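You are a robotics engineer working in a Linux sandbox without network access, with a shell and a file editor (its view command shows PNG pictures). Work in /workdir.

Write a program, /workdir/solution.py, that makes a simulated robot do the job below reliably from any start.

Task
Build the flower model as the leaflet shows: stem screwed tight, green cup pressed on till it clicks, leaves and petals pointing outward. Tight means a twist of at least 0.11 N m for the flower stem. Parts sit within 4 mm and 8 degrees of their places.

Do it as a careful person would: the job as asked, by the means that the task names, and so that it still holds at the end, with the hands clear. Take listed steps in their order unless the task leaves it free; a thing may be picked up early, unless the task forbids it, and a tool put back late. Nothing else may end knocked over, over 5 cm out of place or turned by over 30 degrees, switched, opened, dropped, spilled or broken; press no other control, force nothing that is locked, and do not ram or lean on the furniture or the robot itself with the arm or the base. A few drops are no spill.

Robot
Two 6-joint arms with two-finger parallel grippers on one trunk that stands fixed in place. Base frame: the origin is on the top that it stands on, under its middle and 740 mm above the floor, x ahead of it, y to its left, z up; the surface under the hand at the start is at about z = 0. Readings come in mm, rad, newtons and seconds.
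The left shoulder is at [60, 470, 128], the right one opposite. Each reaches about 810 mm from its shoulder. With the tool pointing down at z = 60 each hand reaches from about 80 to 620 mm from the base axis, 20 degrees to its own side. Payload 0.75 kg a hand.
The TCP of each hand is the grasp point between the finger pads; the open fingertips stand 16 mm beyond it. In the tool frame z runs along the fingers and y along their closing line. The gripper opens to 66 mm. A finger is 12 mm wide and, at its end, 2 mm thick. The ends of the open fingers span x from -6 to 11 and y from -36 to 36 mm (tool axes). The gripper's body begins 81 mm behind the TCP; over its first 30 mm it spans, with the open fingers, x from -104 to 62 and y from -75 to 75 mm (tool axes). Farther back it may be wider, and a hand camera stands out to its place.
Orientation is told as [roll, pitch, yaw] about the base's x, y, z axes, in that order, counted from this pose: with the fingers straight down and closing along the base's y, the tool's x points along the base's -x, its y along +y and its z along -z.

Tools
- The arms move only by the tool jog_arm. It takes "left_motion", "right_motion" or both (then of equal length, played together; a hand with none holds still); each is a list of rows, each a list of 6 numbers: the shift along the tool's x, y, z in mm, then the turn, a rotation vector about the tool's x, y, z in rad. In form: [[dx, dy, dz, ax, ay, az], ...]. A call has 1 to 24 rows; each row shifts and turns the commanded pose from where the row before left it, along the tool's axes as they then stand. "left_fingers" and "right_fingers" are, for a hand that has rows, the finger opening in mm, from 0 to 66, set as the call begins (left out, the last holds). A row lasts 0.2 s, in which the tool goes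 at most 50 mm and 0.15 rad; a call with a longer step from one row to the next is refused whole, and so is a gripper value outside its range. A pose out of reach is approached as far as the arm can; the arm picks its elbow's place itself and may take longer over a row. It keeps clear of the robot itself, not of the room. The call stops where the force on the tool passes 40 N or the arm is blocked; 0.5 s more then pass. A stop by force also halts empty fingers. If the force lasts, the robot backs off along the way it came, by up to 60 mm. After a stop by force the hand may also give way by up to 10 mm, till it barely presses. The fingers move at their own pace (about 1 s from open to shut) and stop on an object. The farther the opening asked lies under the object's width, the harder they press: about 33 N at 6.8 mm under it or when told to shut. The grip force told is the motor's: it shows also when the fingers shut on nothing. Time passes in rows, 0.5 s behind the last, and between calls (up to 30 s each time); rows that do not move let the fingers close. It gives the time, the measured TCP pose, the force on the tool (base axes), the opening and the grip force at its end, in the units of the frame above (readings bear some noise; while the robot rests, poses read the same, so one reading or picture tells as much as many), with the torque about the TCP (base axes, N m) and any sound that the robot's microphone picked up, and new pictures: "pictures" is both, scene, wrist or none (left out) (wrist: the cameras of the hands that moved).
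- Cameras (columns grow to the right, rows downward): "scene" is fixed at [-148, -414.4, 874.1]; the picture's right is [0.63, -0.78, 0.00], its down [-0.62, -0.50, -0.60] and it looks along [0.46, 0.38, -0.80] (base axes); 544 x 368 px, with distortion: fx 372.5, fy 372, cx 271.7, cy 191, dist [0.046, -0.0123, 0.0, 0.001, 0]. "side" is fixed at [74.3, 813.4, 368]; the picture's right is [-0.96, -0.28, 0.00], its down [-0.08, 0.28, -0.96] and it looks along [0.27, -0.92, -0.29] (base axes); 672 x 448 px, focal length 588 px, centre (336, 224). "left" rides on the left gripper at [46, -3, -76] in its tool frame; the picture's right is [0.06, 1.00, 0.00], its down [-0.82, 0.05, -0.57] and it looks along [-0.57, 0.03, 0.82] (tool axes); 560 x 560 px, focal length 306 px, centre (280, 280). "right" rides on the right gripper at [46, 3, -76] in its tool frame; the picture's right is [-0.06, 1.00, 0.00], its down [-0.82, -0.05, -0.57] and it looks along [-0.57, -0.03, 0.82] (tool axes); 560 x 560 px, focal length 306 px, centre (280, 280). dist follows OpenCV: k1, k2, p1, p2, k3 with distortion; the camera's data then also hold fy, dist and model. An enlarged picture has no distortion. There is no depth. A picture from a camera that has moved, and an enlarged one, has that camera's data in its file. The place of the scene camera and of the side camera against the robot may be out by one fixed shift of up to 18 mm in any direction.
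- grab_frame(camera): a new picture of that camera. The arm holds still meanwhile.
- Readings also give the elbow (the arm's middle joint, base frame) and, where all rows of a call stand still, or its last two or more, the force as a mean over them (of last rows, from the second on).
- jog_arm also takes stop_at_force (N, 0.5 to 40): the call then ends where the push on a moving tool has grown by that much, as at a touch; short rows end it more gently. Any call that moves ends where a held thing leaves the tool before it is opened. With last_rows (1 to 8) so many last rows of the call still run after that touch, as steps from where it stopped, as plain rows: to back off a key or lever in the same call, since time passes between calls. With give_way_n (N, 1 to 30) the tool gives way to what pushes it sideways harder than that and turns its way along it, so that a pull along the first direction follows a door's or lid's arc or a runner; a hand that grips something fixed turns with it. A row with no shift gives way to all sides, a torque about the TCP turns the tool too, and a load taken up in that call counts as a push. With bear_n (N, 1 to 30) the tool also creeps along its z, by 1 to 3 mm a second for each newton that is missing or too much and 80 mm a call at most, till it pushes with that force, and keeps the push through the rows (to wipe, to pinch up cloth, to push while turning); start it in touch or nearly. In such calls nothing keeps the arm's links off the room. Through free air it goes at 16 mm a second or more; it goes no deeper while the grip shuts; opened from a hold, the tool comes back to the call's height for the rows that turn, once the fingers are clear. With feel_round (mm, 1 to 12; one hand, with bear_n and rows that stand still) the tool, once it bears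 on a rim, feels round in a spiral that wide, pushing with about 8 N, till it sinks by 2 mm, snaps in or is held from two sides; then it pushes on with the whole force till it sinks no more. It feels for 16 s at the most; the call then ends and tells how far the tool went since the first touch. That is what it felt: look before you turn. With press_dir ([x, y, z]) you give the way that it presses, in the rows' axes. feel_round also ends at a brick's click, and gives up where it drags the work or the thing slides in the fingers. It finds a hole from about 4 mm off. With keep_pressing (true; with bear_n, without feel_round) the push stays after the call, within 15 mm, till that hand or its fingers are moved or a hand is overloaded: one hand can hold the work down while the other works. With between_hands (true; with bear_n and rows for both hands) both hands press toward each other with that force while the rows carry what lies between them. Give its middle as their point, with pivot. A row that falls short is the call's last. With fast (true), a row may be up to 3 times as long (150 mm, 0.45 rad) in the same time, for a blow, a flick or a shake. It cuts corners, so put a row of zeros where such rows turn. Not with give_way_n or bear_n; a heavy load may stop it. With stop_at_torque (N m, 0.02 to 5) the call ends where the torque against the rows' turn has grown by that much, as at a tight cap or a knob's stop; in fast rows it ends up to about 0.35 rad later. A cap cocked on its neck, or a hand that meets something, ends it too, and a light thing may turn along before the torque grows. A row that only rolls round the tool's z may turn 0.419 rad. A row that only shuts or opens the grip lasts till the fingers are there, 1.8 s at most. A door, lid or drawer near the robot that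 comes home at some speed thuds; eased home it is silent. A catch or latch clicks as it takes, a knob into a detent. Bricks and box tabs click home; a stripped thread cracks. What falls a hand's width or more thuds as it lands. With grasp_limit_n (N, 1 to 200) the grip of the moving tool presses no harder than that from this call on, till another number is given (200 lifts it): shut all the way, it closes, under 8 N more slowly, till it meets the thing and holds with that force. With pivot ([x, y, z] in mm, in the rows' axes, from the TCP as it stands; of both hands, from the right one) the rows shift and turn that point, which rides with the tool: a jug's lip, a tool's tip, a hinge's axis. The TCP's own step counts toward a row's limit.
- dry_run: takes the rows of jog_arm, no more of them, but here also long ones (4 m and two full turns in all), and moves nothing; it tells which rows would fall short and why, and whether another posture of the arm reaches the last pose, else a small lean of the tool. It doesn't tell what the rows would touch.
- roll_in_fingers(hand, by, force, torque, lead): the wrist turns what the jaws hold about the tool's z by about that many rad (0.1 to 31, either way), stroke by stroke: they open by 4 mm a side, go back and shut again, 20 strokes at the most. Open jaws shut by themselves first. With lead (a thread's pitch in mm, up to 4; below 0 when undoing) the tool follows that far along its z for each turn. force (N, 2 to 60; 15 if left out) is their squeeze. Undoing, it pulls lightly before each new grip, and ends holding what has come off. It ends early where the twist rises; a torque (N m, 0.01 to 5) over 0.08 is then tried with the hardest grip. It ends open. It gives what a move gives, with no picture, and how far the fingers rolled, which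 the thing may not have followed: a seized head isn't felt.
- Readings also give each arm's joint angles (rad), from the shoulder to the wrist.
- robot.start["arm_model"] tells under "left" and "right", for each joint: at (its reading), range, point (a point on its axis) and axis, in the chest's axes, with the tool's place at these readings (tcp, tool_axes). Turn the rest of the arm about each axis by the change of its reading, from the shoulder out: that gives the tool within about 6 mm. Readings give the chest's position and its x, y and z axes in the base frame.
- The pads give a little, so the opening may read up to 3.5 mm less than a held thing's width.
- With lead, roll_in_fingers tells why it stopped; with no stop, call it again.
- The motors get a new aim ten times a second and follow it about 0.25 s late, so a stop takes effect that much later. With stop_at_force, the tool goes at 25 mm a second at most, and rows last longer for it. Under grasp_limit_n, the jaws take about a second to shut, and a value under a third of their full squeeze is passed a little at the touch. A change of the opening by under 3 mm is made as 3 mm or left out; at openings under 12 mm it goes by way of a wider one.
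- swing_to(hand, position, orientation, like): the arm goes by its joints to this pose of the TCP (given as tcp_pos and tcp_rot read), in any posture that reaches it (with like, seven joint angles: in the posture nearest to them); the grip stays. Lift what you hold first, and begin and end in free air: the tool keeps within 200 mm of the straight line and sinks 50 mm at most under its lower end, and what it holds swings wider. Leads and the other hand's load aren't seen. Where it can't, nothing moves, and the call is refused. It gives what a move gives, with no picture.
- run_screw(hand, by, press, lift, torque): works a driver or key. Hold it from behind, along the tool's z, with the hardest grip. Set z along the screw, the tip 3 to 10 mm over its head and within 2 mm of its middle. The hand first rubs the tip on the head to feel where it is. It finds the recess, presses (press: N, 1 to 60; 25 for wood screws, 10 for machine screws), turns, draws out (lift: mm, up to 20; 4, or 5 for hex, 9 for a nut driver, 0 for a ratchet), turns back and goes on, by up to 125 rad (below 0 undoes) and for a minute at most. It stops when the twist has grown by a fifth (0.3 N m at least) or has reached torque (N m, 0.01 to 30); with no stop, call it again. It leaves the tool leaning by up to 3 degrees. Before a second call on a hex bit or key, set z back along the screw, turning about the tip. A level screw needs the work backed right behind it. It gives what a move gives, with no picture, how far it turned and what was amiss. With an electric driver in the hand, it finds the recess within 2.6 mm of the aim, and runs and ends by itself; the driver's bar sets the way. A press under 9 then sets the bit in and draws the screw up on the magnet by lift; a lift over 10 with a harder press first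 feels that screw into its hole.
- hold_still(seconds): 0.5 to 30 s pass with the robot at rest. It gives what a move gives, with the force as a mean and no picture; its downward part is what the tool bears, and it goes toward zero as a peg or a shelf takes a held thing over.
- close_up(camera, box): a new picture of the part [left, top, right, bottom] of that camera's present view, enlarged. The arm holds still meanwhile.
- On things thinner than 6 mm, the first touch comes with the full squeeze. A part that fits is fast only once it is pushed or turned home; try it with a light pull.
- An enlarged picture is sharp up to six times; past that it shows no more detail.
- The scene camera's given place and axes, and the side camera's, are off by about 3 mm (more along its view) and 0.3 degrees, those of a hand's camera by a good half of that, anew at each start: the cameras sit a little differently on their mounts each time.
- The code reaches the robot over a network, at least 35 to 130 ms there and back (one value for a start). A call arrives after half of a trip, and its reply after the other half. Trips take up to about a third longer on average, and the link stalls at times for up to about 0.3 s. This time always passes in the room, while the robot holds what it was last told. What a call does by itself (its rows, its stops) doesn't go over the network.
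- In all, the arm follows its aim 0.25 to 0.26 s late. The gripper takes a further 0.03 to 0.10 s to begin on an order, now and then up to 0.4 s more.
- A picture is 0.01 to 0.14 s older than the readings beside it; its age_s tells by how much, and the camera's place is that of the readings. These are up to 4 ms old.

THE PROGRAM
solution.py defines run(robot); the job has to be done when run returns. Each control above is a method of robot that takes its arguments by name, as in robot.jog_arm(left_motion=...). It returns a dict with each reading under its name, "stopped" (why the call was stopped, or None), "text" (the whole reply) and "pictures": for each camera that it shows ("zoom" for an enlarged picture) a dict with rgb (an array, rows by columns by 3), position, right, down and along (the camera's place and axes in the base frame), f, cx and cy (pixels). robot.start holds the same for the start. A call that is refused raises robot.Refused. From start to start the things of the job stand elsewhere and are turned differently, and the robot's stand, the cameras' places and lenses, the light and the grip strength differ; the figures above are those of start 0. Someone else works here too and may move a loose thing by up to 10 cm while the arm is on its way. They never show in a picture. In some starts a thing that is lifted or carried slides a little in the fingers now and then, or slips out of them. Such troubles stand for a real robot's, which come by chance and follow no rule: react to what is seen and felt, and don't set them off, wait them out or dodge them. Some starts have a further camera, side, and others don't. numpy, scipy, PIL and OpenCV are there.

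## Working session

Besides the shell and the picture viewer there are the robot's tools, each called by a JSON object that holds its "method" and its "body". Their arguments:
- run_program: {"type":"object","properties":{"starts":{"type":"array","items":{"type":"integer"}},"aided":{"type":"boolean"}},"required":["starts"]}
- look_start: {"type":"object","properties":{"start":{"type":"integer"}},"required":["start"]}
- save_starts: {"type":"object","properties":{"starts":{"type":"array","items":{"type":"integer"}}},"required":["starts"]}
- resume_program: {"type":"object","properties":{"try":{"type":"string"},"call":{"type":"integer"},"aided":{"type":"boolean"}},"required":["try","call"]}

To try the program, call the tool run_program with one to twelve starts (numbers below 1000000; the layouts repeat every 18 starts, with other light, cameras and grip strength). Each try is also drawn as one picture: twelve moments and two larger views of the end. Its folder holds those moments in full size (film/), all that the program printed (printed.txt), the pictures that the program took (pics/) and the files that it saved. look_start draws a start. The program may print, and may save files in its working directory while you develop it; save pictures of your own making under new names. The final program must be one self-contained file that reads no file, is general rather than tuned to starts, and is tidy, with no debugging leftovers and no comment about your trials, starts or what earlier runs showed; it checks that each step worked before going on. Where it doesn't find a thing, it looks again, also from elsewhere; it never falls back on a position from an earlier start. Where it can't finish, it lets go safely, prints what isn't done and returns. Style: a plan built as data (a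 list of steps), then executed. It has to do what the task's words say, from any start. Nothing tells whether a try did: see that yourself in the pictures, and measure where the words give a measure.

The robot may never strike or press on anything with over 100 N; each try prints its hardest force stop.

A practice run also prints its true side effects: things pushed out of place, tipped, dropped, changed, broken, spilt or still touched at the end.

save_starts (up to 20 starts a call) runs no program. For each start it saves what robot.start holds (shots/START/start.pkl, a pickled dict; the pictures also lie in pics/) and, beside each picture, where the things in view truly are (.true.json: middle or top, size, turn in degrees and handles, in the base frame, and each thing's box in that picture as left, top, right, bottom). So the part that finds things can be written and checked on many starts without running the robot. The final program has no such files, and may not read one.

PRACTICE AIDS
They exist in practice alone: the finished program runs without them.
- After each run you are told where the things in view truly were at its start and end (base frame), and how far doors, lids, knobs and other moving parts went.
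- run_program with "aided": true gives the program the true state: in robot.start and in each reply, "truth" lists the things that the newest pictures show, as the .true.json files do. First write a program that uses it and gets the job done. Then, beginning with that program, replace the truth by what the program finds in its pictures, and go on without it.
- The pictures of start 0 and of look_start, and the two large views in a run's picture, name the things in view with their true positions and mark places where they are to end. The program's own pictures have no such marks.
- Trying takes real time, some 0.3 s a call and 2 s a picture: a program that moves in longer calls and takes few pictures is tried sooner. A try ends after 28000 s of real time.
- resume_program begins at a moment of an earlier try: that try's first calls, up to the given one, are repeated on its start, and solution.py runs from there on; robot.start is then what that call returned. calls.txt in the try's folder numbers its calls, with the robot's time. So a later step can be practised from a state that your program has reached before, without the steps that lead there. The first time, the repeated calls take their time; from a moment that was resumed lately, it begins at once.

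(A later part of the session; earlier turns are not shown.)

```bash
cd /workdir; cat src/j_handle.py src/i_survey.py
```

```text
# ----------------------------------------------------------------------------
# Taking parts up and laying them down.
# ----------------------------------------------------------------------------
# How a part may have moved in the fingers: turns about the tool's x and y (degrees), slides along its x and z.
SLIPS = [(0, 0, 0, 0), (0, 0, 0, 6), (0, 12, 0, 0), (0, -12, 0, 0), (6, 0, 0, 0), (-6, 0, 0, 0), (0, 0, 5, 3),
         (0, 0, -5, 3), (0, 12, 0, 6), (0, -12, 0, 6), (0, 25, 0, 3), (0, -25, 0, 3), (0, 0, 0, 12), (0, 40, 0, 3),
         (0, -40, 0, 3)]


def centred(kind, local):
    """How a part that lay so between the open fingers sits in them once they have shut."""
    pad = put(inv(local), PADS)
    axis = local[:3, 1] if kind.period == 360 else local[:3, 2]
    goal = Y * np.sign(axis[1]) if kind.period == 360 else axis * [1, 0, 1]
    pad = pad * [1, 0, 1] if kind.period == 360 else pad * Z
    at = put(local, pad)
    return shift(at * [1, 0, 1]) @ pose(swing(axis, goal)) @ shift(-at) @ local


def squashed(thing, gap):
    """The shape of a held part: leaves and petals are soft, and narrow as far as the fingers have closed."""
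    shape, across = thing.kind.shape, thing.local[1]
    if thing.kind not in (LEAF, PETAL):
        return shape
    share = np.clip((gap + 1.1) / max(thing.width, BLOCK_WIDTH), SOFT, 1)
    points = shape.points - (1 - share) * np.outer(shape.points @ across[:3] + across[3], across[:3])
    return Shape((points, shape.faces, shape.paint))


def in_fingers(picture, shape, T, tool, sway):
    """Fit a held shape that was at T, and may sway by some degrees toward a finger. Small changes are the likelier."""
    pad = tool @ shift(PADS)
    pivot, turns = (inv(T) @ pad)[:3, 3], np.array([sway, 8, sway]) * DEG
    best = still = fit([picture], shape, T, 1.5, belief(T, 0.25, 0.5 * DEG, tool, pivot))
    if still.score > 0.82:
        return still

    def merit(found):
        slide = (put(found.pose, pivot) - pad[:3, 3]) * [3, 3, 1]
        return (found.score - 0.4) * found.seen - norm(gap_between(T, found.pose)[3:]) / DEG / 2 - norm(slide)

    for shifts, (roll, pitch, x, z) in [(0.4, SLIPS[0])] + [((2, 0.4, 2), slip) for slip in SLIPS]:
        start = pad @ shift(x, 0, z) @ turn(X, roll * DEG) @ turn(Y, pitch * DEG) @ inv(pad) @ T
        found = fit([picture], shape, start, 4, belief(start, shifts, turns, tool, pivot))
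        if found.score > still.score + 0.1 and merit(found) > merit(best):
            best = found
        if best.score > 0.92:
            break
    return best


class Handler(Scout):
    def steer(self, arm, T, step=20.0, **options):
        """A straight move. Where something is in the way, the arm goes back."""
        start = arm.pose
        if not arm.move(T, step, **options):
            raise Setback(f"the {arm.side} arm was stopped: {arm.reply['stopped']}")
        if arm.reply[arm.side + "_ft_force"][2] > 18:
            arm.move(start, step)
            raise Setback(f"something is in the {arm.side} hand's way")

    def grip_of(self, arm):
        """The grip in which the arm has its part."""
        thing = self.table.held(arm)
        return Grip(inv(thing.local), thing.width, 0.0)

    def holds(self, arm):
        return 0.62 * self.grip_of(arm).width < arm.gap < self.grip_of(arm).width + 6

    def line_up(self, plan):
        """Bring the open fingers round the part, looking at it on the way."""
        arm, thing, tool, opening = plan.arm, plan.thing, plan.tool, plan.opening
        self.go(arm, tool @ shift(0, 0, -APPROACH), opening)
        self.scan(arm)
        back = APPROACH
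        for _ in range(6):
            if thing not in self.table.things or not self.sight(arm, thing, 6 if back == APPROACH else 3):
                self.lose(thing, thing.middle)
                raise Setback(f"the {thing.kind.name} is not where it was")
            options = list(takings(thing.kind, thing.pose, plan.grip))
            turned = [norm(gap_between(tool, option[1])[3:]) for option in options]
            _, option = Room(self.table, arm, thing).stance(
                [option for option, angle in zip(options, turned) if angle < min(turned) + 1e-6], 0.05, -4)
            if option is None:
                raise Setback(f"the {thing.kind.name} cannot be taken as planned")
            change = gap_between(tool @ shift(TIPS), option[1] @ shift(TIPS))
            tool, opening = option[1], option[3]
            if norm(change[:3]) > 12 or norm(change[3:]) > 12 * DEG:
                back = APPROACH
                self.go(arm, tool @ shift(0, 0, -back), opening)
            elif back == APPROACH:
                self.steer(arm, tool @ shift(0, 0, -back), fingers=opening)
                back = 18.0
                self.steer(arm, tool @ shift(0, 0, -back), 10)
            else:
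                arm.settle(tool @ shift(0, 0, -back), 1.2, 1)
                self.steer(arm, tool, 5)
                arm.settle(tool, 0.8, 2)
                arm.settle(tool, 1.8, 2)
                if norm(gap_between(arm.pose, tool)[:3]) > 2 + 2 * len(thing.tries):
                    self.steer(arm, tool @ shift(0, 0, -APPROACH), 8)
                    raise Setback(f"the fingers do not get round the {thing.kind.name}")
                return
        raise Setback(f"the {thing.kind.name} is hard to make out")

    def take(self, plan):
        arm, thing = plan.arm, plan.thing
        thing.tries.append(plan.tool)
        self.line_up(plan)
        local = inv(arm.pose) @ thing.pose
        arm.fingers(0, grasp_limit_n=200)
        thing.host, thing.local, thing.seat, thing.hints = arm, centred(thing.kind, local), None, []
        thing.width, thing.gripped = plan.grip.width, put(inv(thing.local), PADS)[2]
        tr("TAKE", thing.kind.name, arm.side, "cost %.1f" % plan.cost, "lean %.0f" % (math.acos(-arm.pose[2, 2]) / DEG), "off", (gap_between(plan.grip.tool, inv(local)) * [1, 1, 1, 57, 57, 57]).round(1) if thing.kind.period == 360 else local[:3, 3].round(1), "gap", arm.gap)
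        self.bearings.unmark(thing)
        for each in self.arms:
            each.clicked = False
        if not self.holds(arm):
            self.let_go(arm, plan.opening, -APPROACH * arm.pose[:3, 2])
            raise Setback(f"the fingers missed the {thing.kind.name}")
        in_holder = thing.upright and thing.kind not in (STEM, CUP)
        self.steer(arm, shift(0, 0, 5 + in_holder * thing.kind.depth) @ arm.pose, 5)
        thing.tries.clear()
        self.examine(arm)

    def examine(self, arm):
        """See how the held part sits in the fingers. A large turn has to be seen clearly, and a long slide in two
        looks that agree. Tells whether the look has settled it."""
        thing = self.table.held(arm)
        if not self.holds(arm):
            raise Setback(f"the {thing.kind.name} has slipped out")
        picture = arm.look(put(thing.pose, thing.kind.shape.points), 10)
        tr_examine(picture, thing, arm)  # dev
        found = in_fingers(picture, squashed(thing, arm.gap), thing.pose, arm.pose, 1 if thing.kind.period else 4)
        local = inv(arm.pose) @ found.pose
        change = local @ inv(thing.local)
        agreed = any(np.abs(put(hint - local, [0 * Z, 2 * thing.kind.shape.middle])).max() < 2 for hint in thing.hints)
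        likely = norm(put(change, PADS) - PADS) < 2.5 and (norm(rotvec(change)) < 9 * DEG or found.score > 0.85)
        settled = found.seen >= 20 and found.score > 0.65 and (agreed or likely)
        tr("EXAMINED", int(agreed), round(found.score, 2), found.seen, (gap_between(thing.local, local) * [1, 1, 1, 57, 57, 57]).round(1), settled)
        thing.local, thing.hints = (local, []) if settled else (thing.local, thing.hints + [local])
        return settled

    def examine_at(self, arm, T):
        """Go to T with the held part and examine it: there, or else against another background."""
        inward = unit((arm.shoulder - T[:3, 3]) * [1, 1, 0])
        self.go(arm, T)
        settled = self.examine(arm)
        for offset in (110 * inward + 40 * Z, 200 * inward + 60 * Z):
            settled = settled or self.try_going(arm, shift(offset) @ T) and self.examine(arm)

    def let_go(self, arm, opening, way):
        thing = self.table.held(arm)
        if thing:
            thing.attach(None)
        arm.fingers(opening)
        self.steer(arm, shift(way) @ arm.pose, 8)

    def lose(self, thing, near):
        """The thing is not where it was thought to be: look for it."""
        if thing in self.table.things:
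            self.forget(thing)
        self.search(thing.kind, near)

    def lay_down(self, arm, places):
        """Lay the held part at the best of these (cost, pose) places, and look where it has come to rest."""
        thing = self.table.held(arm)
        tries = list(thing.tries)
        for looked in (False, True):
            _, option = Room(self.table, arm).stance(layings(thing.kind, places, self.grip_of(arm), tries), 0.06)
            if option is None:
                raise Setback(f"there is no place to lay the {thing.kind.name}")
            _, tool, out, opening, _ = option
            thing.tries.append(tool)
            self.go(arm, shift(0, 0, 24) @ tool)
            if not looked:
                self.examine(arm)
        tr("LAY", thing.kind.name, tool[:3, 3].round(), round(option[0], 1))
        self.steer(arm, shift(0, 0, 6) @ tool, 8)
        self.steer(arm, tool, 3)
        self.let_go(arm, opening, out)
        thing.tries.clear()
        if not self.sight(arm, thing, 8):
            self.lose(thing, thing.middle)

    def clear_seat(self, kind, seat):
        """Lay aside, well away from the flower, the other parts that one of this kind would touch in its seat."""
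        table, top = self.table, self.table.one(BASE).pose @ shift(0, 0, CUP_TOP)
        tree = cKDTree(np.vstack([put(shift(0, 0, z) @ seat, kind.cloud) for z in (0, 10, 20)]))
        for thing in table.loose(*PARTS):
            if thing.kind is not kind and tree.query(put(thing.pose, thing.kind.cloud))[0].min() < 8:
                places = [(cost, T) for cost, T in lay_bys(table, thing, top) if norm(T[:2, 3] - top[:2, 3]) > 220]
                relay = choose_relay(table, [thing], places)
                if relay:
                    self.take(relay)
                    self.lay_down(relay.arm, places)

    def make_ready(self, kind, seat):
        """A plan to take up a part of this kind so that it can be seated. If need be, one is first laid down anew."""
        table = self.table
        for thing in table.loose(kind):
            if kind in (LEAF, PETAL) and thing.pose[2, 2] < 0.7:  # few lie so: make sure from close by
                self.lose(thing, thing.middle)
        for _ in range(4):
            if not table.loose(kind):
                self.search(kind)
            things = [thing for thing in table.loose(kind) if norm(thing.pose[:3, 3] - seat[:3, 3]) < 20]
            things = things or table.loose(kind)
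            if not things:
                raise Setback(f"no {kind.name} is to be seen")
            direct = choose_direct(table, things, kind, seat)
            if direct and direct.cost < EASY:
                return direct
            places = lay_bys(table, things[0], seat)
            relay = choose_relay(table, things, places)
            if direct and (not relay or direct.cost < relay.cost + 2):
                return direct
            if not relay:
                break
            self.take(relay)
            self.lay_down(relay.arm, places)
        for thing in table.loose(kind):
            self.lose(thing, thing.middle)
        raise Setback(f"no {kind.name} can be taken to its seat")


# ----------------------------------------------------------------------------
# Looking round: where the arms truly are, and where the things are.
# ----------------------------------------------------------------------------
VIEWS = (HOME, (-65, 330, 320, -90, 10), (-55, 340, 320, 0, 5), (-25, 330, 330, 70, 0), (-85, 280, 330, 100, -10))
FURTHER_VIEWS = ((-60, 400, 250, 0, 10), (-20, 380, 250, 0, 5), (-45, 300, 260, 160, -15), (-100, 330, 280, -60, 0),
                 (20, 330, 280, 90, 0), (-75, 420, 260, -90, 0), (-35, 420, 260, 90, 0))
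CLOSE_LOOKS = ((0, 15), (90, 0), (-90, 0), (160, -20), (0, -5))
PARTS = (STEM, LEAF, CUP, PETAL, PISTIL, STAMEN)


def gaze(arm, point, distance, way, lean):
    """A pose from which the hand's camera sees the point just over the fingers."""
    outward = unit((point - arm.shoulder) * [1, 1, 0])
    T = tool_pose([0, 0, 0], heading(outward) + way * DEG, lean * DEG)
    eye = T @ arm.mount
    T[:3, 3] = point - eye[:3, :3] @ unit([0, -0.42, 1]) * distance - eye[:3, 3]
    return next((U for back in range(0, 90, 10) for U in [shift(-outward * back) @ T]
                 if arm.room(arm.solve(U)) > 0.05), None)


def nearest_turn(kind, T, like):
    """The pose that looks the same as T and is turned most like the other."""
    return max((T @ spin for spin in kind.spins), key=lambda U: np.sum(U[:3, :3] * like[:3, :3]))


class Scout:
    def __init__(self, robot):
        self.arms = [Arm(robot, side) for side in ("left", "right")]
        self.table, self.bearings = Table(self.arms), Bearings(self.arms)

    def go(self, arm, T, fingers=None, spare=-4.0):
        """Take the arm to T through free air, with the other arm at home."""
        other = self.arms[arm is self.arms[0]]
        home = view_pose(other, HOME)
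        away = norm(other.pose[:3, 3] - home[:3, 3]) > 60
        for each, goal, gap, least in [(other, home, None, -99)] * away + [(arm, T, fingers, spare)]:
            q = each.solve(goal)
            if each.room(q) < -0.05:
                raise Setback("a place is out of reach")
            path = Room(self.table, each).route(np.clip(q, LOWEST, HIGHEST), max(each.gap, gap or 0), least)
            if not each.follow(path, gap, pace=0.38 if self.table.held(each) else 1):
                raise Setback(f"the {each.side} arm was stopped: {each.reply['stopped']}")

    def try_going(self, arm, T):
        """Go to a pose for looking, if there is ample room. Tells whether the arm is there."""
        try:
            if T is not None:
                self.go(arm, T, spare=12)
            return T is not None
        except Setback:
            return False

    def spot(self, arm, thing, slack=5.0, picture=None):
        """Fit a thing, which may be out by slack mm, in an enlarged picture. Gives the fit, or None."""
        kind, T = thing.kind, thing.pose
        level = kind is BASE or thing.upright
        shape = kind.bare if level and (kind is not PISTIL or thing.seat is not None) else kind.shape
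        picture = picture or arm.look(put(T, shape.points), 7 + slack)
        stem = [stem for stem in self.table.seated(STEM) if kind is BASE and stem.fast]
        shape = STALK if stem else shape
        others, tilt = self.table.shapes(thing, *stem), (0.15 * slack + (1.5 if level else 8)) * DEG
        prior = belief(T, (slack + 2, slack + 2, slack), (tilt, tilt, 8 * DEG), np.eye(4), shape.middle)
        best = fit([picture], shape, T, slack, prior, others)
        starts = [shift(rot(Z * angle * DEG) @ X * 1.5 * slack) @ T for angle in range(0, 360, 60)]
        starts += [T @ turn(Z, angle * DEG) for angle in (8, -8, 18, -18, 30, -30) if kind.period]
        starts += [T @ shift(0, 0, z) for z in (6, 12) if thing.seat is not None and not thing.fast]
        enough = 0.4 if T[2, 2] < -0.5 else 0.65  # a blade on its back is taken from its shady end
        for start in starts:
            if best.score > enough:
                break
            best = max(best, fit([picture], shape, start, slack, prior, others), key=lambda found: found.score)
        return best if best.score > 0.77 * enough and best.seen >= 25 else None

    def sight(self, arm, thing, slack=5.0, picture=None):
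        """Look at a thing and note where it is. The base and the cup also show how the arm's readings err."""
        found = self.spot(arm, thing, slack, picture)
        if found and thing in self.bearings.marks:
            if np.linalg.inv(found.information)[5, 5] > DEG ** 2:
                return False
            self.bearings.sight(arm, thing, found)
        elif found:
            thing.pose = found.pose
        return found is not None

    def landmarks(self, arm, picture):
        """Look for the base and the cup while the arm's readings are still rough."""
        for kind, found in discover(picture, [BASE, CUP], [], lambda pixel: [TRAY_TOP], False):
            if found.score < 0.6 or found.pose[2, 2] < 0.97:
                continue
            thing, seen = self.table.one(kind), Thing(kind, found.pose)
            found = self.spot(arm, seen, 8)
            if not found:
                continue
            if thing is None:
                height = TRAY_TOP + (BASE_THICK if kind is BASE else CUP_FOOT)
                thing = Thing(kind, shift(*found.pose[:2, 3], height) @ turn(Z, heading(found.pose[:3, 0])))
                self.table.things.append(thing)
                self.bearings.mark(thing, (40, 40, 0.3), (0.15, 0.15, 6))
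            self.bearings.sight(arm, thing, found._replace(pose=nearest_turn(kind, found.pose, thing.pose)))
            return

    def get_bearings(self):
        """Learn the cameras' and the arms' errors from the base and the cup, seen from several sides."""
        for arm in self.arms:
            arm.follow([arm.solve(view_pose(arm, HOME))], 66)
        for arm in self.arms:
            for k, view in enumerate(VIEWS[1:] + FURTHER_VIEWS):
                if k >= 2 and self.table.one(BASE) and arm.errors.any():
                    break
                self.go(arm, view_pose(arm, view))
                data = arm.robot.grab_frame(camera=arm.side)["pictures"][arm.side]
                if k == 0:
                    arm.learn_camera(data)
                self.landmarks(arm, arm.picture(data))
            for thing in list(self.bearings.marks):
                for way, lean in CLOSE_LOOKS[:5 if thing.kind is BASE else 3]:
                    if (norm(thing.middle - arm.shoulder) < (700 if thing.kind is BASE else 620)
                            and self.try_going(arm, gaze(arm, thing.pose[:3, 3], 270, way, lean))):
                        self.sight(arm, thing, 12)
        if not self.table.one(BASE):
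            raise Setback("the base is nowhere to be seen")

    def scan(self, arm):
        """Take a wide picture: forget the loose things that have gone, and add those that are new."""
        picture, table, known = arm.look(), self.table, []
        for thing in table.all(BASE, *PARTS):
            shape, T = thing.kind.shape, thing.pose
            if thing.host is not arm and picture.inside(picture.pixels(thing.middle), -60):
                found = fit([picture], thing.kind.bare, T, 7, belief(T, 6, 2 * DEG, about=shape.middle),
                            table.shapes(thing), 60)
                if found.score > 0.45:
                    T = found.pose
                elif (thing in table.loose(*PARTS) and found.score < 0.25 and self.in_sight(picture, thing)
                      and not self.sight(arm, thing, 8)):
                    self.forget(thing)
                    continue
            known.append((shape, T))
        for kind, found in discover(picture, self.missing(), known, lambda pixel: table.floors(picture, pixel)):
            twin = any(norm(put(other.pose - found.pose, kind.patch.middle)) < 13 for other in table.all(kind))
            if kind in self.missing() and not twin:
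                self.adopt(arm, Thing(kind, found.pose))
        return picture

    def adopt(self, arm, thing):
        """Add a new thing, if an enlarged picture bears it out. Only that tells a blade's face from its back."""
        kind, table = thing.kind, self.table
        picture = arm.look(put(thing.pose, kind.shape.points), 12)
        fits = list(filter(None, [self.spot(arm, thing, picture=picture)]))
        if kind in (LEAF, PETAL) and not any(found.score > 0.85 for found in fits):
            fits += [found for _, found in discover(picture, [kind], table.shapes(), lambda pixel: table.floors(picture, pixel))
                     if norm(put(found.pose, kind.shape.middle) - thing.middle) < 30]
        best = max(fits, key=lambda found: found.score, default=None)
        if best and best.score > 0.62:
            thing.pose = best.pose
            table.things.append(thing)

    def in_sight(self, picture, thing):
        """Whether the picture would show most of the thing."""
        whole = outline(picture, thing.kind.bare, thing.pose, None, 60)
        screen = joined([picture.triangles(*item) for item in picture.screens + self.table.shapes(thing)])
        shown = outline(picture, thing.kind.bare, thing.pose, screen, 60)
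        return bool(shown and picture.inside(picture.pixels(thing.middle), 30) and len(shown.uv) > 0.6 * len(whole.uv)
                    and norm(thing.middle - picture.eye[:3, 3]) < 480)

    def forget(self, thing):
        self.table.things.remove(thing)
        self.bearings.unmark(thing)

    def missing(self):
        return [kind for kind in PARTS if len(self.table.all(kind)) < kind.count]

    def find_furniture(self, kind, pictures, starts):
        best = None
        for T in starts:
            prior = belief(T, (60, 60, 0.5), np.array([0.1, 0.1, 5]) * DEG)
            found = fit(pictures, kind.shape, T, 30, prior, self.table.shapes(), 120, finest=4)
            if best is None or found.score > best.score:
                best = found
            if best.score > 0.6:
                break
        if best.score > 0.25:
            self.table.things.append(Thing(kind, best.pose))

    def survey(self):
        pictures = []
        for arm in self.arms[::-1]:
            for view in VIEWS[1:] + VIEWS[:1]:
                if self.try_going(arm, view_pose(arm, view)):
                    pictures.append(self.scan(arm))
        self.table.find_edge(pictures)
        tr("EDGE", self.table.edge)
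        x, y, _ = self.table.one(BASE).middle
        self.find_furniture(TRAY, pictures, [shift(x + dx, y + dy, TRAY_TOP) for dy in (60, 20, 100, -20, -60)
                                             for dx in (30, 75, -15)])
        x = (self.table.one(TRAY) or self.table.one(BASE)).middle[0]
        self.find_furniture(BOARD, pictures, [shift(x + dx, dy, 0) for dx in (200, 245)
                                              for dy in (0, 50, -50, 100, -100, 150, -150)])

    def look_again(self):
        for arm in self.arms:
            for view in VIEWS[1:]:
                if self.try_going(arm, view_pose(arm, view)):
                    self.scan(arm)

    def find_again(self, thing):
        """The base, or the cup on it, is not where it was: look round for it."""
        kind, last, base = thing.kind, thing.pose, self.table.one(BASE)
        floor, stand = last[2, 3] + kind.shape.points[:, 2].min(), base.pose
        level = lambda T: shift(*T[:2, 3], 0) @ turn(Z, heading(T[:3, 0]))
        for arm in sorted(self.arms, key=lambda each: self.table.held(each) is not None):
            looks = [(0 * X, 300, 0, 45), *((0 * X, 340, *look) for look in CLOSE_LOOKS[:3]),
                     *((aside * 150, 300, 0, 15) for aside in (X, Y, -X, -Y))]
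            for aside, *look in looks:
                if not self.try_going(arm, gaze(arm, last[:3, 3] + aside, *look)):
                    continue
                for _, found in discover(arm.look(), [kind], [], lambda pixel: [floor]):
                    base.pose = level(nearest_turn(kind, found.pose, last)) @ inv(level(last)) @ stand
                    self.bearings.loosen(thing, (10, 10, 0.3), (0.15, 0.15, 5))
                    if self.sight(arm, thing, 8):
                        return
                    base.pose = stand

    def search(self, kind, near=None):
        """Look for a loose part of this kind: round a place and on the flower first, then everywhere."""
        looks, places = [], [] if near is None else [(near * [1, 1, 0], 330)]
        for place, distance in places + [(cup.middle, 260) for cup in self.table.seated(CUP)]:
            arm = min(self.arms, key=lambda each: norm(each.shoulder - place))
            looks += [(arm, gaze(arm, place, distance, way, lean)) for way, lean in CLOSE_LOOKS[:4]]
        side = near if near is not None else Y * (1 if kind is PETAL else -1)
        looks += [(arm, view_pose(arm, view)) for views in (VIEWS, FURTHER_VIEWS)
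                  for arm in sorted(self.arms, key=lambda each: norm(each.shoulder - side)) for view in views]
        for arm, T in looks:
            if kind not in self.missing():
                break
            if self.try_going(arm, T):
                self.scan(arm)
```

```bash
cd /workdir; cat src/g_room.py src/h_choose.py; ls runs/091_start157/ | grep -E 'o05[67]|o058|o060|state0[56]'
```

```text
# ----------------------------------------------------------------------------
# The table: what stands where, and how much room it leaves the hands.
# ----------------------------------------------------------------------------
class Setback(Exception):
    """A step did not go as planned."""


class Thing:
    """Its pose is counted from its host's (a hand or another thing), if it has one.
    fast: screwed or clicked home. tries: the tool's poses in which taking or seating it has failed.
    width, gripped: its width and the pads' height on it when it was taken. hints: unconfirmed poses in the hand."""

    def __init__(self, kind, T):
        self.kind, self.local = kind, T
        self.host, self.seat, self.fast, self.tries = None, None, False, []
        self.width, self.gripped, self.hints = 0.0, 0.0, []

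    @property
    def pose(self):
        return self.host.pose @ self.local if self.host else self.local

    @pose.setter
    def pose(self, T):
        self.local = inv(self.host.pose) @ T if self.host else T

    @property
    def middle(self):
        return put(self.pose, self.kind.shape.middle)

    @property
    def upright(self):
        return self.pose[2, 2] > math.cos(9 * DEG)

    def attach(self, host):
        T, self.host = self.pose, host
        self.pose = T


@lru_cache(None)
def hand_hull(gap, solid=False):
    """Corners, planes and the index of each convex piece's first plane. solid: with the room between the fingers."""
    pieces = list(finger_shape(gap).points.reshape(4, 10, 3)[::2, :8].reshape(1 if solid else 2, -1, 3))
    for back, front, half, far, near in ((-30, 26, min(gap / 2 + 42, 75), -82, -60), (-24, 24, 75, -112, -81),
                                         (20, 64, 22, -125, -74), (-109, 30, 42, -160, -100),
                                         (-42, 42, 42, -230, -111)):
        pieces.append(np.array([[x, y, z] for x in (back, front) for y in (-half, half) for z in (far, near)]))
    planes = [np.unique(ConvexHull(piece).equations.round(4), axis=0) for piece in pieces]
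    return np.vstack(pieces), np.vstack(planes), np.cumsum([0] + [len(p) for p in planes[:-1]])


# A view is counted from the left shoulder and mirrored for the right: bearing, distance, height, camera's way, lean.
HOME = (5, 300, 330, -90, -5)


def view_pose(arm, view):
    bearing, distance, height, way, lean = view
    side = np.sign(arm.shoulder[1])
    place = arm.shoulder * [1, 1, 0] + rot(Z * side * bearing * DEG) @ X * distance + Z * height
    return tool_pose(place, side * (bearing + way) * DEG, lean * DEG)


def fixtures(arms):
    """Points on the camera's pole and on the arms' feet."""
    posts = [lathe([(50, 0), (50, 50), (30, 90), (40, 400)], "blank")]
    posts += [moved(shift(*arm.shoulder[:2], 0), lathe([(105, 0), (105, 15), (75, 25), (75, 175)], "blank"))
              for arm in arms]
    return Shape(*posts).cloud(15.0)


def foot_room(arm, T):
    """About how much nearer to the arm's foot the robot lets the hand come."""
    spots = put(T, [[-6, 0, -44], [-95, 0, -99], [-4, 0, -102]]) - arm.shoulder * [1, 1, 0]
    out, up = np.hypot(spots[:, 0], spots[:, 1]) - 130, spots[:, 2] - 68
    return np.min(np.hypot(np.maximum(out, 0), np.maximum(up, 0)) - [32, 15, 64])


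class Table:
    """edge: the y of its right edge, behind which a wall stands. It is no nearer than the arm's foot allows."""

    def __init__(self, arms):
        self.arms, self.things, self.fixtures = arms, [], fixtures(arms)
        self.edge = arms[1].shoulder[1] - 75

    def find_edge(self, pictures):
        """The edge is where the wood ends."""
        x, y = np.meshgrid(np.arange(180, 520, 8.0), np.arange(self.edge, -800, -4))
        votes = np.zeros(x.shape)
        for picture in pictures:
            points = np.stack([x, y, 0 * x], -1)
            uv = picture.pixels(points)
            shown = picture.inside(uv, 1) & (put(inv(picture.eye), points)[..., 2] < 650)
            column, row = uv[shown].astype(int).T
            votes[shown] += (picture.mask("wood")[row, column] - 0.4) * ~picture.cover(picture.screens)[row, column]
        self.edge = y[np.argmax(np.cumsum(votes.sum(1))), 0]

    def wall_room(self, arm, T, corners):
        """How far the hand and the elbow keep from the wall."""
        if arm is self.arms[0]:
            return math.inf
        waist, lift = arm.joints(T)[:2]
        elbow = arm.shoulder[1] + min(305 * math.sin(lift - back) * math.sin(waist) for back in (0, 0.2))
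        return min(elbow - 72 * abs(math.cos(waist)) - 10, corners[:, 1].min() - 3) - (self.edge - 38)

    def all(self, *kinds):
        return [thing for thing in self.things if thing.kind in kinds]

    def one(self, kind):
        return next(iter(self.all(kind)), None)

    def loose(self, *kinds):
        return [thing for thing in self.all(*kinds) if thing.seat is None and thing.host not in self.arms]

    def seated(self, *kinds):
        return [thing for thing in self.all(*kinds) if thing.seat is not None]

    def held(self, arm):
        return next((thing for thing in self.things if thing.host is arm), None)

    def shapes(self, *without):
        return [(thing.kind.shape, thing.pose) for thing in self.things
                if thing not in without and thing.kind not in (TRAY, BOARD)]

    def floor(self, points):
        """The height of the tray or the table under these points."""
        tray = self.one(TRAY)
        if tray is None:
            return TRAY_TOP / 2
        return TRAY_TOP * np.all(np.abs(put(inv(tray.pose), points)[..., :2]) < TRAY_HALF + 8, axis=-1)

    def floors(self, picture, pixel):
        """The heights at which a thing at this pixel may lie: on the tray or table, on the base or on the cup."""
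        tops = [thing.pose[:3, 3] for thing in self.all(BASE, CUP)]
        return [self.floor(picture.on_level(pixel, 30))] + [
            top[2] for top in tops if norm(picture.on_level(pixel, top[2] + 10) - top) < 90]


class Room:
    """The room that one arm has among all things but some, while the other is at home.
    Where those seem to lie under the floor, the floor is taken to be that much lower."""

    def __init__(self, table, arm, *without):
        self.table, self.arm = table, arm
        other = table.arms[1 - table.arms.index(arm)]
        self.points = np.vstack([put(thing.pose, thing.kind.cloud) for thing in table.things
                                 if thing not in without and thing.host is not arm]
                                + [table.fixtures, put(view_pose(other, HOME), hand_hull(66)[0])])
        self.tree = cKDTree(self.points)
        feet = [min(put(thing.pose, thing.kind.shape.points), key=lambda point: point[2]) for thing in without]
        self.sunk = max([0.0] + [table.floor(foot) - foot[2] for foot in feet])

    def hand(self, T, gap, solid=False):
        corners, planes, firsts = hand_hull(round(gap), solid)
        corners = put(T, corners)
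        least = min(np.min(corners[:, 2] - self.table.floor(corners)) + self.sunk, foot_room(self.arm, T),
                    self.table.wall_room(self.arm, T, corners))
        near = self.points[self.tree.query_ball_point(put(T, [-15, 0, -105]), 175)]
        if len(near):
            heights = planes[:, :3] @ put(inv(T), near).T + planes[:, 3:]
            least = min(least, np.maximum.reduceat(heights, firsts).min())
        return least

    def part(self, kind, T):
        points = put(T, kind.cloud[::2])
        return min(self.tree.query(points, distance_upper_bound=40)[0].min() - 1.5,
                   np.min(points[:, 2] - self.table.floor(points)))

    def forearm(self, q):
        """The clearance of a tube that ends in a flat housing."""
        elbow, wrist, T = self.arm.frames(q)
        spine = np.linspace((elbow + wrist) / 2, wrist, 6)
        across = np.outer([0, 0, 16, 16, 16, 12], unit(np.cross(wrist - elbow, T[:3, 2])))
        return self.tree.query(np.vstack([spine + across, spine - across]), distance_upper_bound=80)[0].min() - 29

    def whole(self, q, gap):
        """The clearance of the forearm, the hand and what it holds."""
        T, held = self.arm.tool(q), self.table.held(self.arm)
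        return min(self.forearm(q), self.hand(T, gap), self.part(held.kind, T @ held.local) if held else 99)

    def way_out(self, q, gap):
        """Small steps from these readings into the open, upward where that will do, and the clearance there."""
        arm, T, best = self.arm, self.arm.tool(q), ([q], self.whole(q, gap))
        queue, met = [(0.0, (0, 0, 0), *best)], set()
        while queue and best[1] < OPEN and len(met) < 250:
            _, cell, path, clear = heapq.heappop(queue)
            best = (path, clear) if clear > min(best[1] + 1, OPEN) else best
            for way in WAYS_OUT if clear < OPEN else ():
                goal = tuple(np.add(cell, way))
                q = arm.solve(shift(goal) @ T)
                if goal in met or arm.room(q) < min(0.02, arm.room(path[-1])):
                    continue
                met.add(goal)
                there = self.whole(q, gap)
                if there > min(clear, 8) - 0.3:
                    heapq.heappush(queue, (0.3 * len(path) - there - 0.2 * goal[2], goal, path + [q], there))
                if there > clear + 6.5:
                    break
        return best

    def route(self, goal, gap, spare):
        """A clear path of readings to a goal that has spare mm of room: straight, over the top, or else round about."""
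        arm, there = self.arm, self.whole(goal, gap)
        if there < spare:
            raise Setback("there is no room for the hand")
        if self.clear([arm.q, goal], gap, max(min(OPEN, self.whole(arm.q, gap), there) - 1.5, 2)):
            return [goal]
        (leave, first), (enter, last) = self.way_out(arm.q, gap), self.way_out(goal, gap)
        least = max(min(OPEN, first, last) - 3, 3)
        for height in (0, 110, 160, 210, 260, 310):
            rise, fall = (np.clip(arm.line(T, shift(0, 0, max(0, height - T[2, 3])) @ T, 40), LOWEST + 0.03, HIGHEST - 0.03)
                          for T in (arm.tool(leave[-1]), arm.tool(enter[-1])))
            across = [*rise, *fall[::-1]] if height else []
            if self.clear([leave[-1], *across, enter[-1]], gap, least):
                return leave[1:] + across + enter[::-1]
        for share in (1, 0.5, 0.2):
            across = self.roam(leave[-1], enter[-1], gap, least * share)
            if across is not None:
                return leave[1:] + across + enter[::-1]
        raise Setback("there is no clear way for the arm")

    def reach(self, start, goal, gap, least):
        """How far the joints can go from start toward goal with least mm of room."""
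        steps = np.linspace(start, goal, int(np.abs((goal - start) * SWEEPS).sum() / 20) + 2)
        return next((last for last, q in zip(steps, steps[1:]) if self.whole(q, gap) < least), goal)

    def clear(self, path, gap, least):
        return all(self.reach(last, q, gap, least) is q for last, q in zip(path, path[1:]))

    def roam(self, start, goal, gap, least):
        """Two trees of paths grow toward the same random readings till they meet. Gives the way between, or None."""
        chance, trees = np.random.default_rng(0), ([[start]], [[goal]])
        for k in range(250):
            target = start + chance.uniform() * (goal - start) + chance.normal(size=6) * ROAMING * (1 + k / 80)
            target = np.clip(target, LOWEST + 0.03, HIGHEST - 0.03)
            for tree in trees:
                path = min(tree, key=lambda each: norm((each[-1] - target) * SWEEPS))
                tree.append(path + [self.reach(path[-1], target, gap, least)])
            if all(tree[-1][-1] is target for tree in trees):
                path = trees[0][-1] + trees[1][-1][-2::-1]
                for n in range(len(path) - 2, 0, -1):
                    if self.clear([path[n - 1], path[n + 1]], gap, least):
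                        del path[n]
                return path[1:-1]
        return None

    def stance(self, options, slack=0.1, least=-2.0):
        """The cheapest of (cost, tool pose, way out, finger gap, ...) options, with its full cost.
        The joints keep slack rad from their limits. Grazing a thing, down to least mm, is the last resort."""
        rated, best = [], (math.inf, None)
        for option in options:
            cost, T, out = option[:3]
            cost += strain(self.arm, T, slack)
            if cost < math.inf:
                rated.append((cost + strain(self.arm, shift(out) @ T, slack - 0.06), option))
        for cost, option in sorted(rated, key=lambda pair: pair[0]):
            if cost >= best[0]:
                break
            _, T, out, gap = option[:4]
            for share in (0, 0.5, 1):
                U = shift(out * share) @ T
                clear = min(self.hand(U, gap, True), self.forearm(self.arm.joints(U))) if cost < best[0] else -99
                cost += math.inf if clear < least else (max(0, 9 + 6 * share - clear) / 7) ** 2 + 4 * max(0, 2 - clear)
            if cost < best[0]:
                best = cost, option
        return best


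def strain(arm, T, least):
    """What it costs to bring the joints so near their limits."""
    q = arm.solve(T)
    slack = arm.room(q)
    return math.inf if slack < least else (max(0, 0.35 - slack) / 0.25) ** 2 + 0.05 * q[3] ** 2 + 0.01 * q[5] ** 2


OPEN = 24.0
SWEEPS = np.array([500, 400, 300, 150, 200, 100])
WAYS_OUT = [(x, y, z) for z in (8, 0) for x in (0, 6, -6) for y in (0, 6, -6) if x or y or z]
ROAMING = np.array([0.15, 0.15, 0.15, 0.06, 0.1, 0.15])


# ----------------------------------------------------------------------------
# Choosing: which arm takes which part by which grip.
# ----------------------------------------------------------------------------
Handling = namedtuple("Handling", "cost arm thing grip tool opening")
APPROACH = 45.0
EASY = 5.0  # a handling that costs less is done without looking for a detour


def takings(kind, T, grip, slope=0.3):
    """Ways to bring open fingers to this grip on a part that lies at T. They point down by this slope at least."""
    for spin in kind.spins:
        tool = T @ spin @ grip.tool
        if tool[2, 2] < -slope:
            for spare, cost in ((18, 0), (11, 0.8)):
                yield cost + tool[2, 1] ** 2, tool, -APPROACH * tool[:3, 2], grip.width + spare, spin


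def seatings(kind, seat, grip):
    """Ways to seat a part that is held by this grip."""
    return [(0, seat @ spin @ grip.tool, Z * (kind.depth + 12), grip.width + 8, spin) for spin in kind.spins]


def choose(table, things, grips, onward):
    """The best handling of one of these things, or None. onward(room, grip) is the cost of what follows."""
    best = Handling(math.inf, *[None] * 5)
    for arm in table.arms:
        near = [(thing, Room(table, arm, thing)) for thing in things if norm(thing.middle - arm.shoulder) < 800]
        room = Room(table, arm, *things[:len(things) == 1])
        for grip in sorted(grips, key=lambda each: each.cost):
            for thing, around in near:
                if grip.cost < best.cost:
                    cost, option = around.stance(takings(thing.kind, thing.pose, grip))
                    cost += grip.cost + sum(1 + 3 * (norm(gap_between(T, option[1])[3:]) < 8 * DEG)
                                            for T in thing.tries if option)
                    if cost < best.cost:
                        cost += onward(room, grip)
                    if cost < best.cost:
                        best = Handling(cost, arm, thing, grip, option[1], option[3])
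    return best if best.arm else None


def choose_direct(table, things, kind, seat):
    """The best handling by which one of these things gets straight to this seat, or None."""
    return choose(table, things, kind.grips, lambda room, grip: room.stance(seatings(kind, seat, grip))[0])


def free_places(table, kind):
    """Poses in which a part could lie flat and clear of everything, on the tray or beside it, in mixed order."""
    tree = cKDTree(np.vstack([table.fixtures] + [put(other.pose, HOLDERS if other.kind is TRAY else other.kind.cloud)
                                                 for other in table.things if other.host not in table.arms]))
    lying = turn(Y, kind.rests[0 if kind is CUP else 1][1] * DEG)
    lying = shift(-put(lying, kind.shape.middle) * [1, 1, 0] - Z * put(lying, kind.cloud)[:, 2].min()) @ lying
    for x, y, yaw in np.random.default_rng(0).uniform((60, -420, 0), (500, 420, 2 * math.pi), (8000, 3)):
        T = shift(x, y, 0) @ turn(Z, yaw) @ lying
        points = put(T, kind.cloud[::5])
        floor = table.floor(np.vstack([points + [15, 15, 0], points - [15, 15, 0]]))
        if not np.ptp(floor) and tree.query(points + Z * np.max(floor), distance_upper_bound=20)[0].min() > 18:
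            yield shift(0, 0, np.max(floor)) @ T


def lay_bys(table, thing, seat):
    """Places that the thing can be taken to its seat from: (cost, pose), cheapest first."""
    kind, places = thing.kind, []
    rooms = [Room(table, arm, thing) for arm in table.arms]
    endings = sorted(((grip.cost + room.stance(seatings(kind, seat, grip), 0.12)[0], room, grip)
                      for room in rooms for grip in kind.grips), key=lambda ending: ending[0])
    for T in free_places(table, kind):
        best = math.inf
        for cost, room, grip in endings:
            if cost < best and norm(T[:3, 3] - room.arm.shoulder) < 700:
                best = min(best, cost + room.stance(takings(kind, T, grip), 0.2)[0])
        if best < math.inf:
            places.append((best, T))
        if len(places) == (300 if kind.period else 100):
            break
    return sorted(places + on_end(thing, places), key=lambda place: place[0])


def on_end(thing, places):
    """These places with the part raised onto one end, for a grip that cannot lay it flat. Let go, it sinks down;
    a blade that is held on its back comes to lie the right way up."""
    kind, points, raised = thing.kind, thing.kind.shape.points, []
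    if kind in (LEAF, PETAL):
        end, more = points[np.argmax(points[:, 0])], 0 if thing.pose[2, 2] < 0 else 10
        pitches = {pitch: more + pitch / 10 + 25 * (pitch > 90) for pitch in (58, 66, 74, 82, 90, 140, 170)}
    else:
        end, pitches = Z * points[:, 2].min(), {} if kind is CUP else {60: 20, 45: 22, 30: 24}
    for cost, T in places:
        for pitch, more in pitches.items():
            U = T @ shift(end) @ turn(Y, (pitch - kind.rests[1][1]) * DEG) @ shift(-end)
            raised.append((cost + more, shift(0, 0, 2 + put(T, points)[:, 2].min() - put(U, points)[:, 2].min()) @ U))
    return raised


def layings(kind, places, grip, tries=()):
    """Ways to lay a part that is held by this grip at one of these places."""
    return [(cost + more + 3 * sum(norm(tool[:3, 3] - U[:3, 3]) < 80 for U in tries), tool, *rest)
            for cost, T in places for more, tool, *rest in takings(kind, T, grip, 0) if more < 0.1]


def choose_relay(table, things, places):
    """The best handling by which one of these things gets to one of these places, or None."""
    kind = things[0].kind
    return choose(table, things, kind.all_grips, lambda room, grip: room.stance(layings(kind, places, grip))[0])


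def seats(kind):
    """The kind's seats, in the frame of the base or, for what goes on it, of the cup."""
    return {STEM: [shift(0, 0, STEM_FOOT)], LEAF: LEAF_SEATS,
            CUP: [shift(0, 0, CUP_TOP) @ turn(Z, 36 * DEG)], PETAL: PETAL_SEATS,
            PISTIL: [shift(0, 0, BOSS)], STAMEN: STAMEN_SEATS}[kind]


def host_of(kind):
    return BASE if kind in (STEM, LEAF, CUP) else CUP
o0560_pistil.jpg
o0563_pistil.jpg
o0570_pistil.jpg
o0577_cup.jpg
o0580_cup.jpg
o0586_cup.jpg
o0600_cup.jpg
o0606_pistil.jpg
state0518.pkl
state0556.pkl
state0586.pkl
state0600.pkl
state0610.pkl
state0641.pkl
state0685.pkl
state0688.pkl
```

```bash
cd /workdir; ls runs/091_start157/pics | tail -60 | tr '\n' ' '; echo; sed -n '566,612p' runs/091_start157/calls.txt | cut -c1-200; cat mont.py | head -20
```

```text
706_left.json 706_left.png 709_left.json 709_left.png 712_right.json 712_right.png 714_right.json 714_right.png 716_right.json 716_right.png 718_right.json 718_right.png 722_zoom.json 722_zoom.png 734_zoom.json 734_zoom.png 736_right.json 736_right.png 737_zoom.json 737_zoom.png 741_right.json 741_right.png 742_zoom.json 742_zoom.png 744_right.json 744_right.png 745_zoom.json 745_zoom.png 748_left.json 748_left.png 751_left.json 751_left.png 754_left.json 754_left.png 757_left.json 757_left.png 760_right.json 760_right.png 762_right.json 762_right.png 764_right.json 764_right.png 766_right.json 766_right.png 768_right.json 768_right.png 769_zoom.json 769_zoom.png 776_zoom.json 776_zoom.png 778_right.json 778_right.png 779_zoom.json 779_zoom.png 782_right.json 782_right.png 783_zoom.json 783_zoom.png 789_zoom.json 789_zoom.png 
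566 780.9 s jog_arm
567 781.8 s jog_arm
568 783.0 s jog_arm
569 784.4 s jog_arm
570 784.5 s close_up
571 793.2 s jog_arm
572 798.7 s jog_arm
573 801.9 s jog_arm
574 804.5 s jog_arm
575 805.3 s jog_arm
576 806.3 s jog_arm
577 806.4 s close_up
578 807.4 s jog_arm
579 808.2 s jog_arm
580 808.3 s close_up
581 809.2 s jog_arm
582 810.0 s jog_arm
583 810.8 s jog_arm
584 813.4 s jog_arm
585 813.5 s grab_frame
586 814.0 s close_up
587 817.1 s jog_arm
588 818.1 s jog_arm
589 818.9 s jog_arm
590 819.7 s jog_arm
591 819.8 s close_up
592 821.0 s jog_arm
593 821.8 s jog_arm
594 821.8 s close_up
595 822.7 s jog_arm
596 823.5 s jog_arm
597 824.4 s jog_arm
598 827.0 s jog_arm
599 827.1 s grab_frame
600 827.5 s close_up
601 839.8 s jog_arm
602 844.7 s jog_arm
603 845.5 s jog_arm
604 846.5 s jog_arm
605 847.3 s jog_arm
606 847.4 s close_up
607 851.4 s jog_arm
608 852.2 s jog_arm
609 853.0 s jog_arm
610 860.1 s jog_arm
611 865.6 s jog_arm
612 871.0 s jog_arm
import sys,cv2,numpy as np
def mont(paths,out,cols=3,w=560,label=True):
    ims=[]
    for p in paths:
        im=cv2.imread(p) if isinstance(p,str) else p
        s=w/im.shape[1]; im=cv2.resize(im,(w,int(im.shape[0]*s)),interpolation=cv2.INTER_AREA if s<1 else cv2.INTER_CUBIC)
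        if label and isinstance(p,str): cv2.putText(im,p.split('/')[-1][:-4],(3,14),0,0.5,(0,255,255),1)
        ims.append(im)
    h=max(i.shape[0] for i in ims)
    ims=[np.pad(i,((0,h-i.shape[0]),(0,0),(0,0))) for i in ims]
    while len(ims)%cols: ims.append(np.zeros_like(ims[0]))
    cv2.imwrite(out,np.vstack([np.hstack(ims[k:k+cols]) for k in range(0,len(ims),cols)]))
if __name__=='__main__':
    mont(sys.argv[4:],sys.argv[1],int(sys.argv[2]),int(sys.argv[3]))
```

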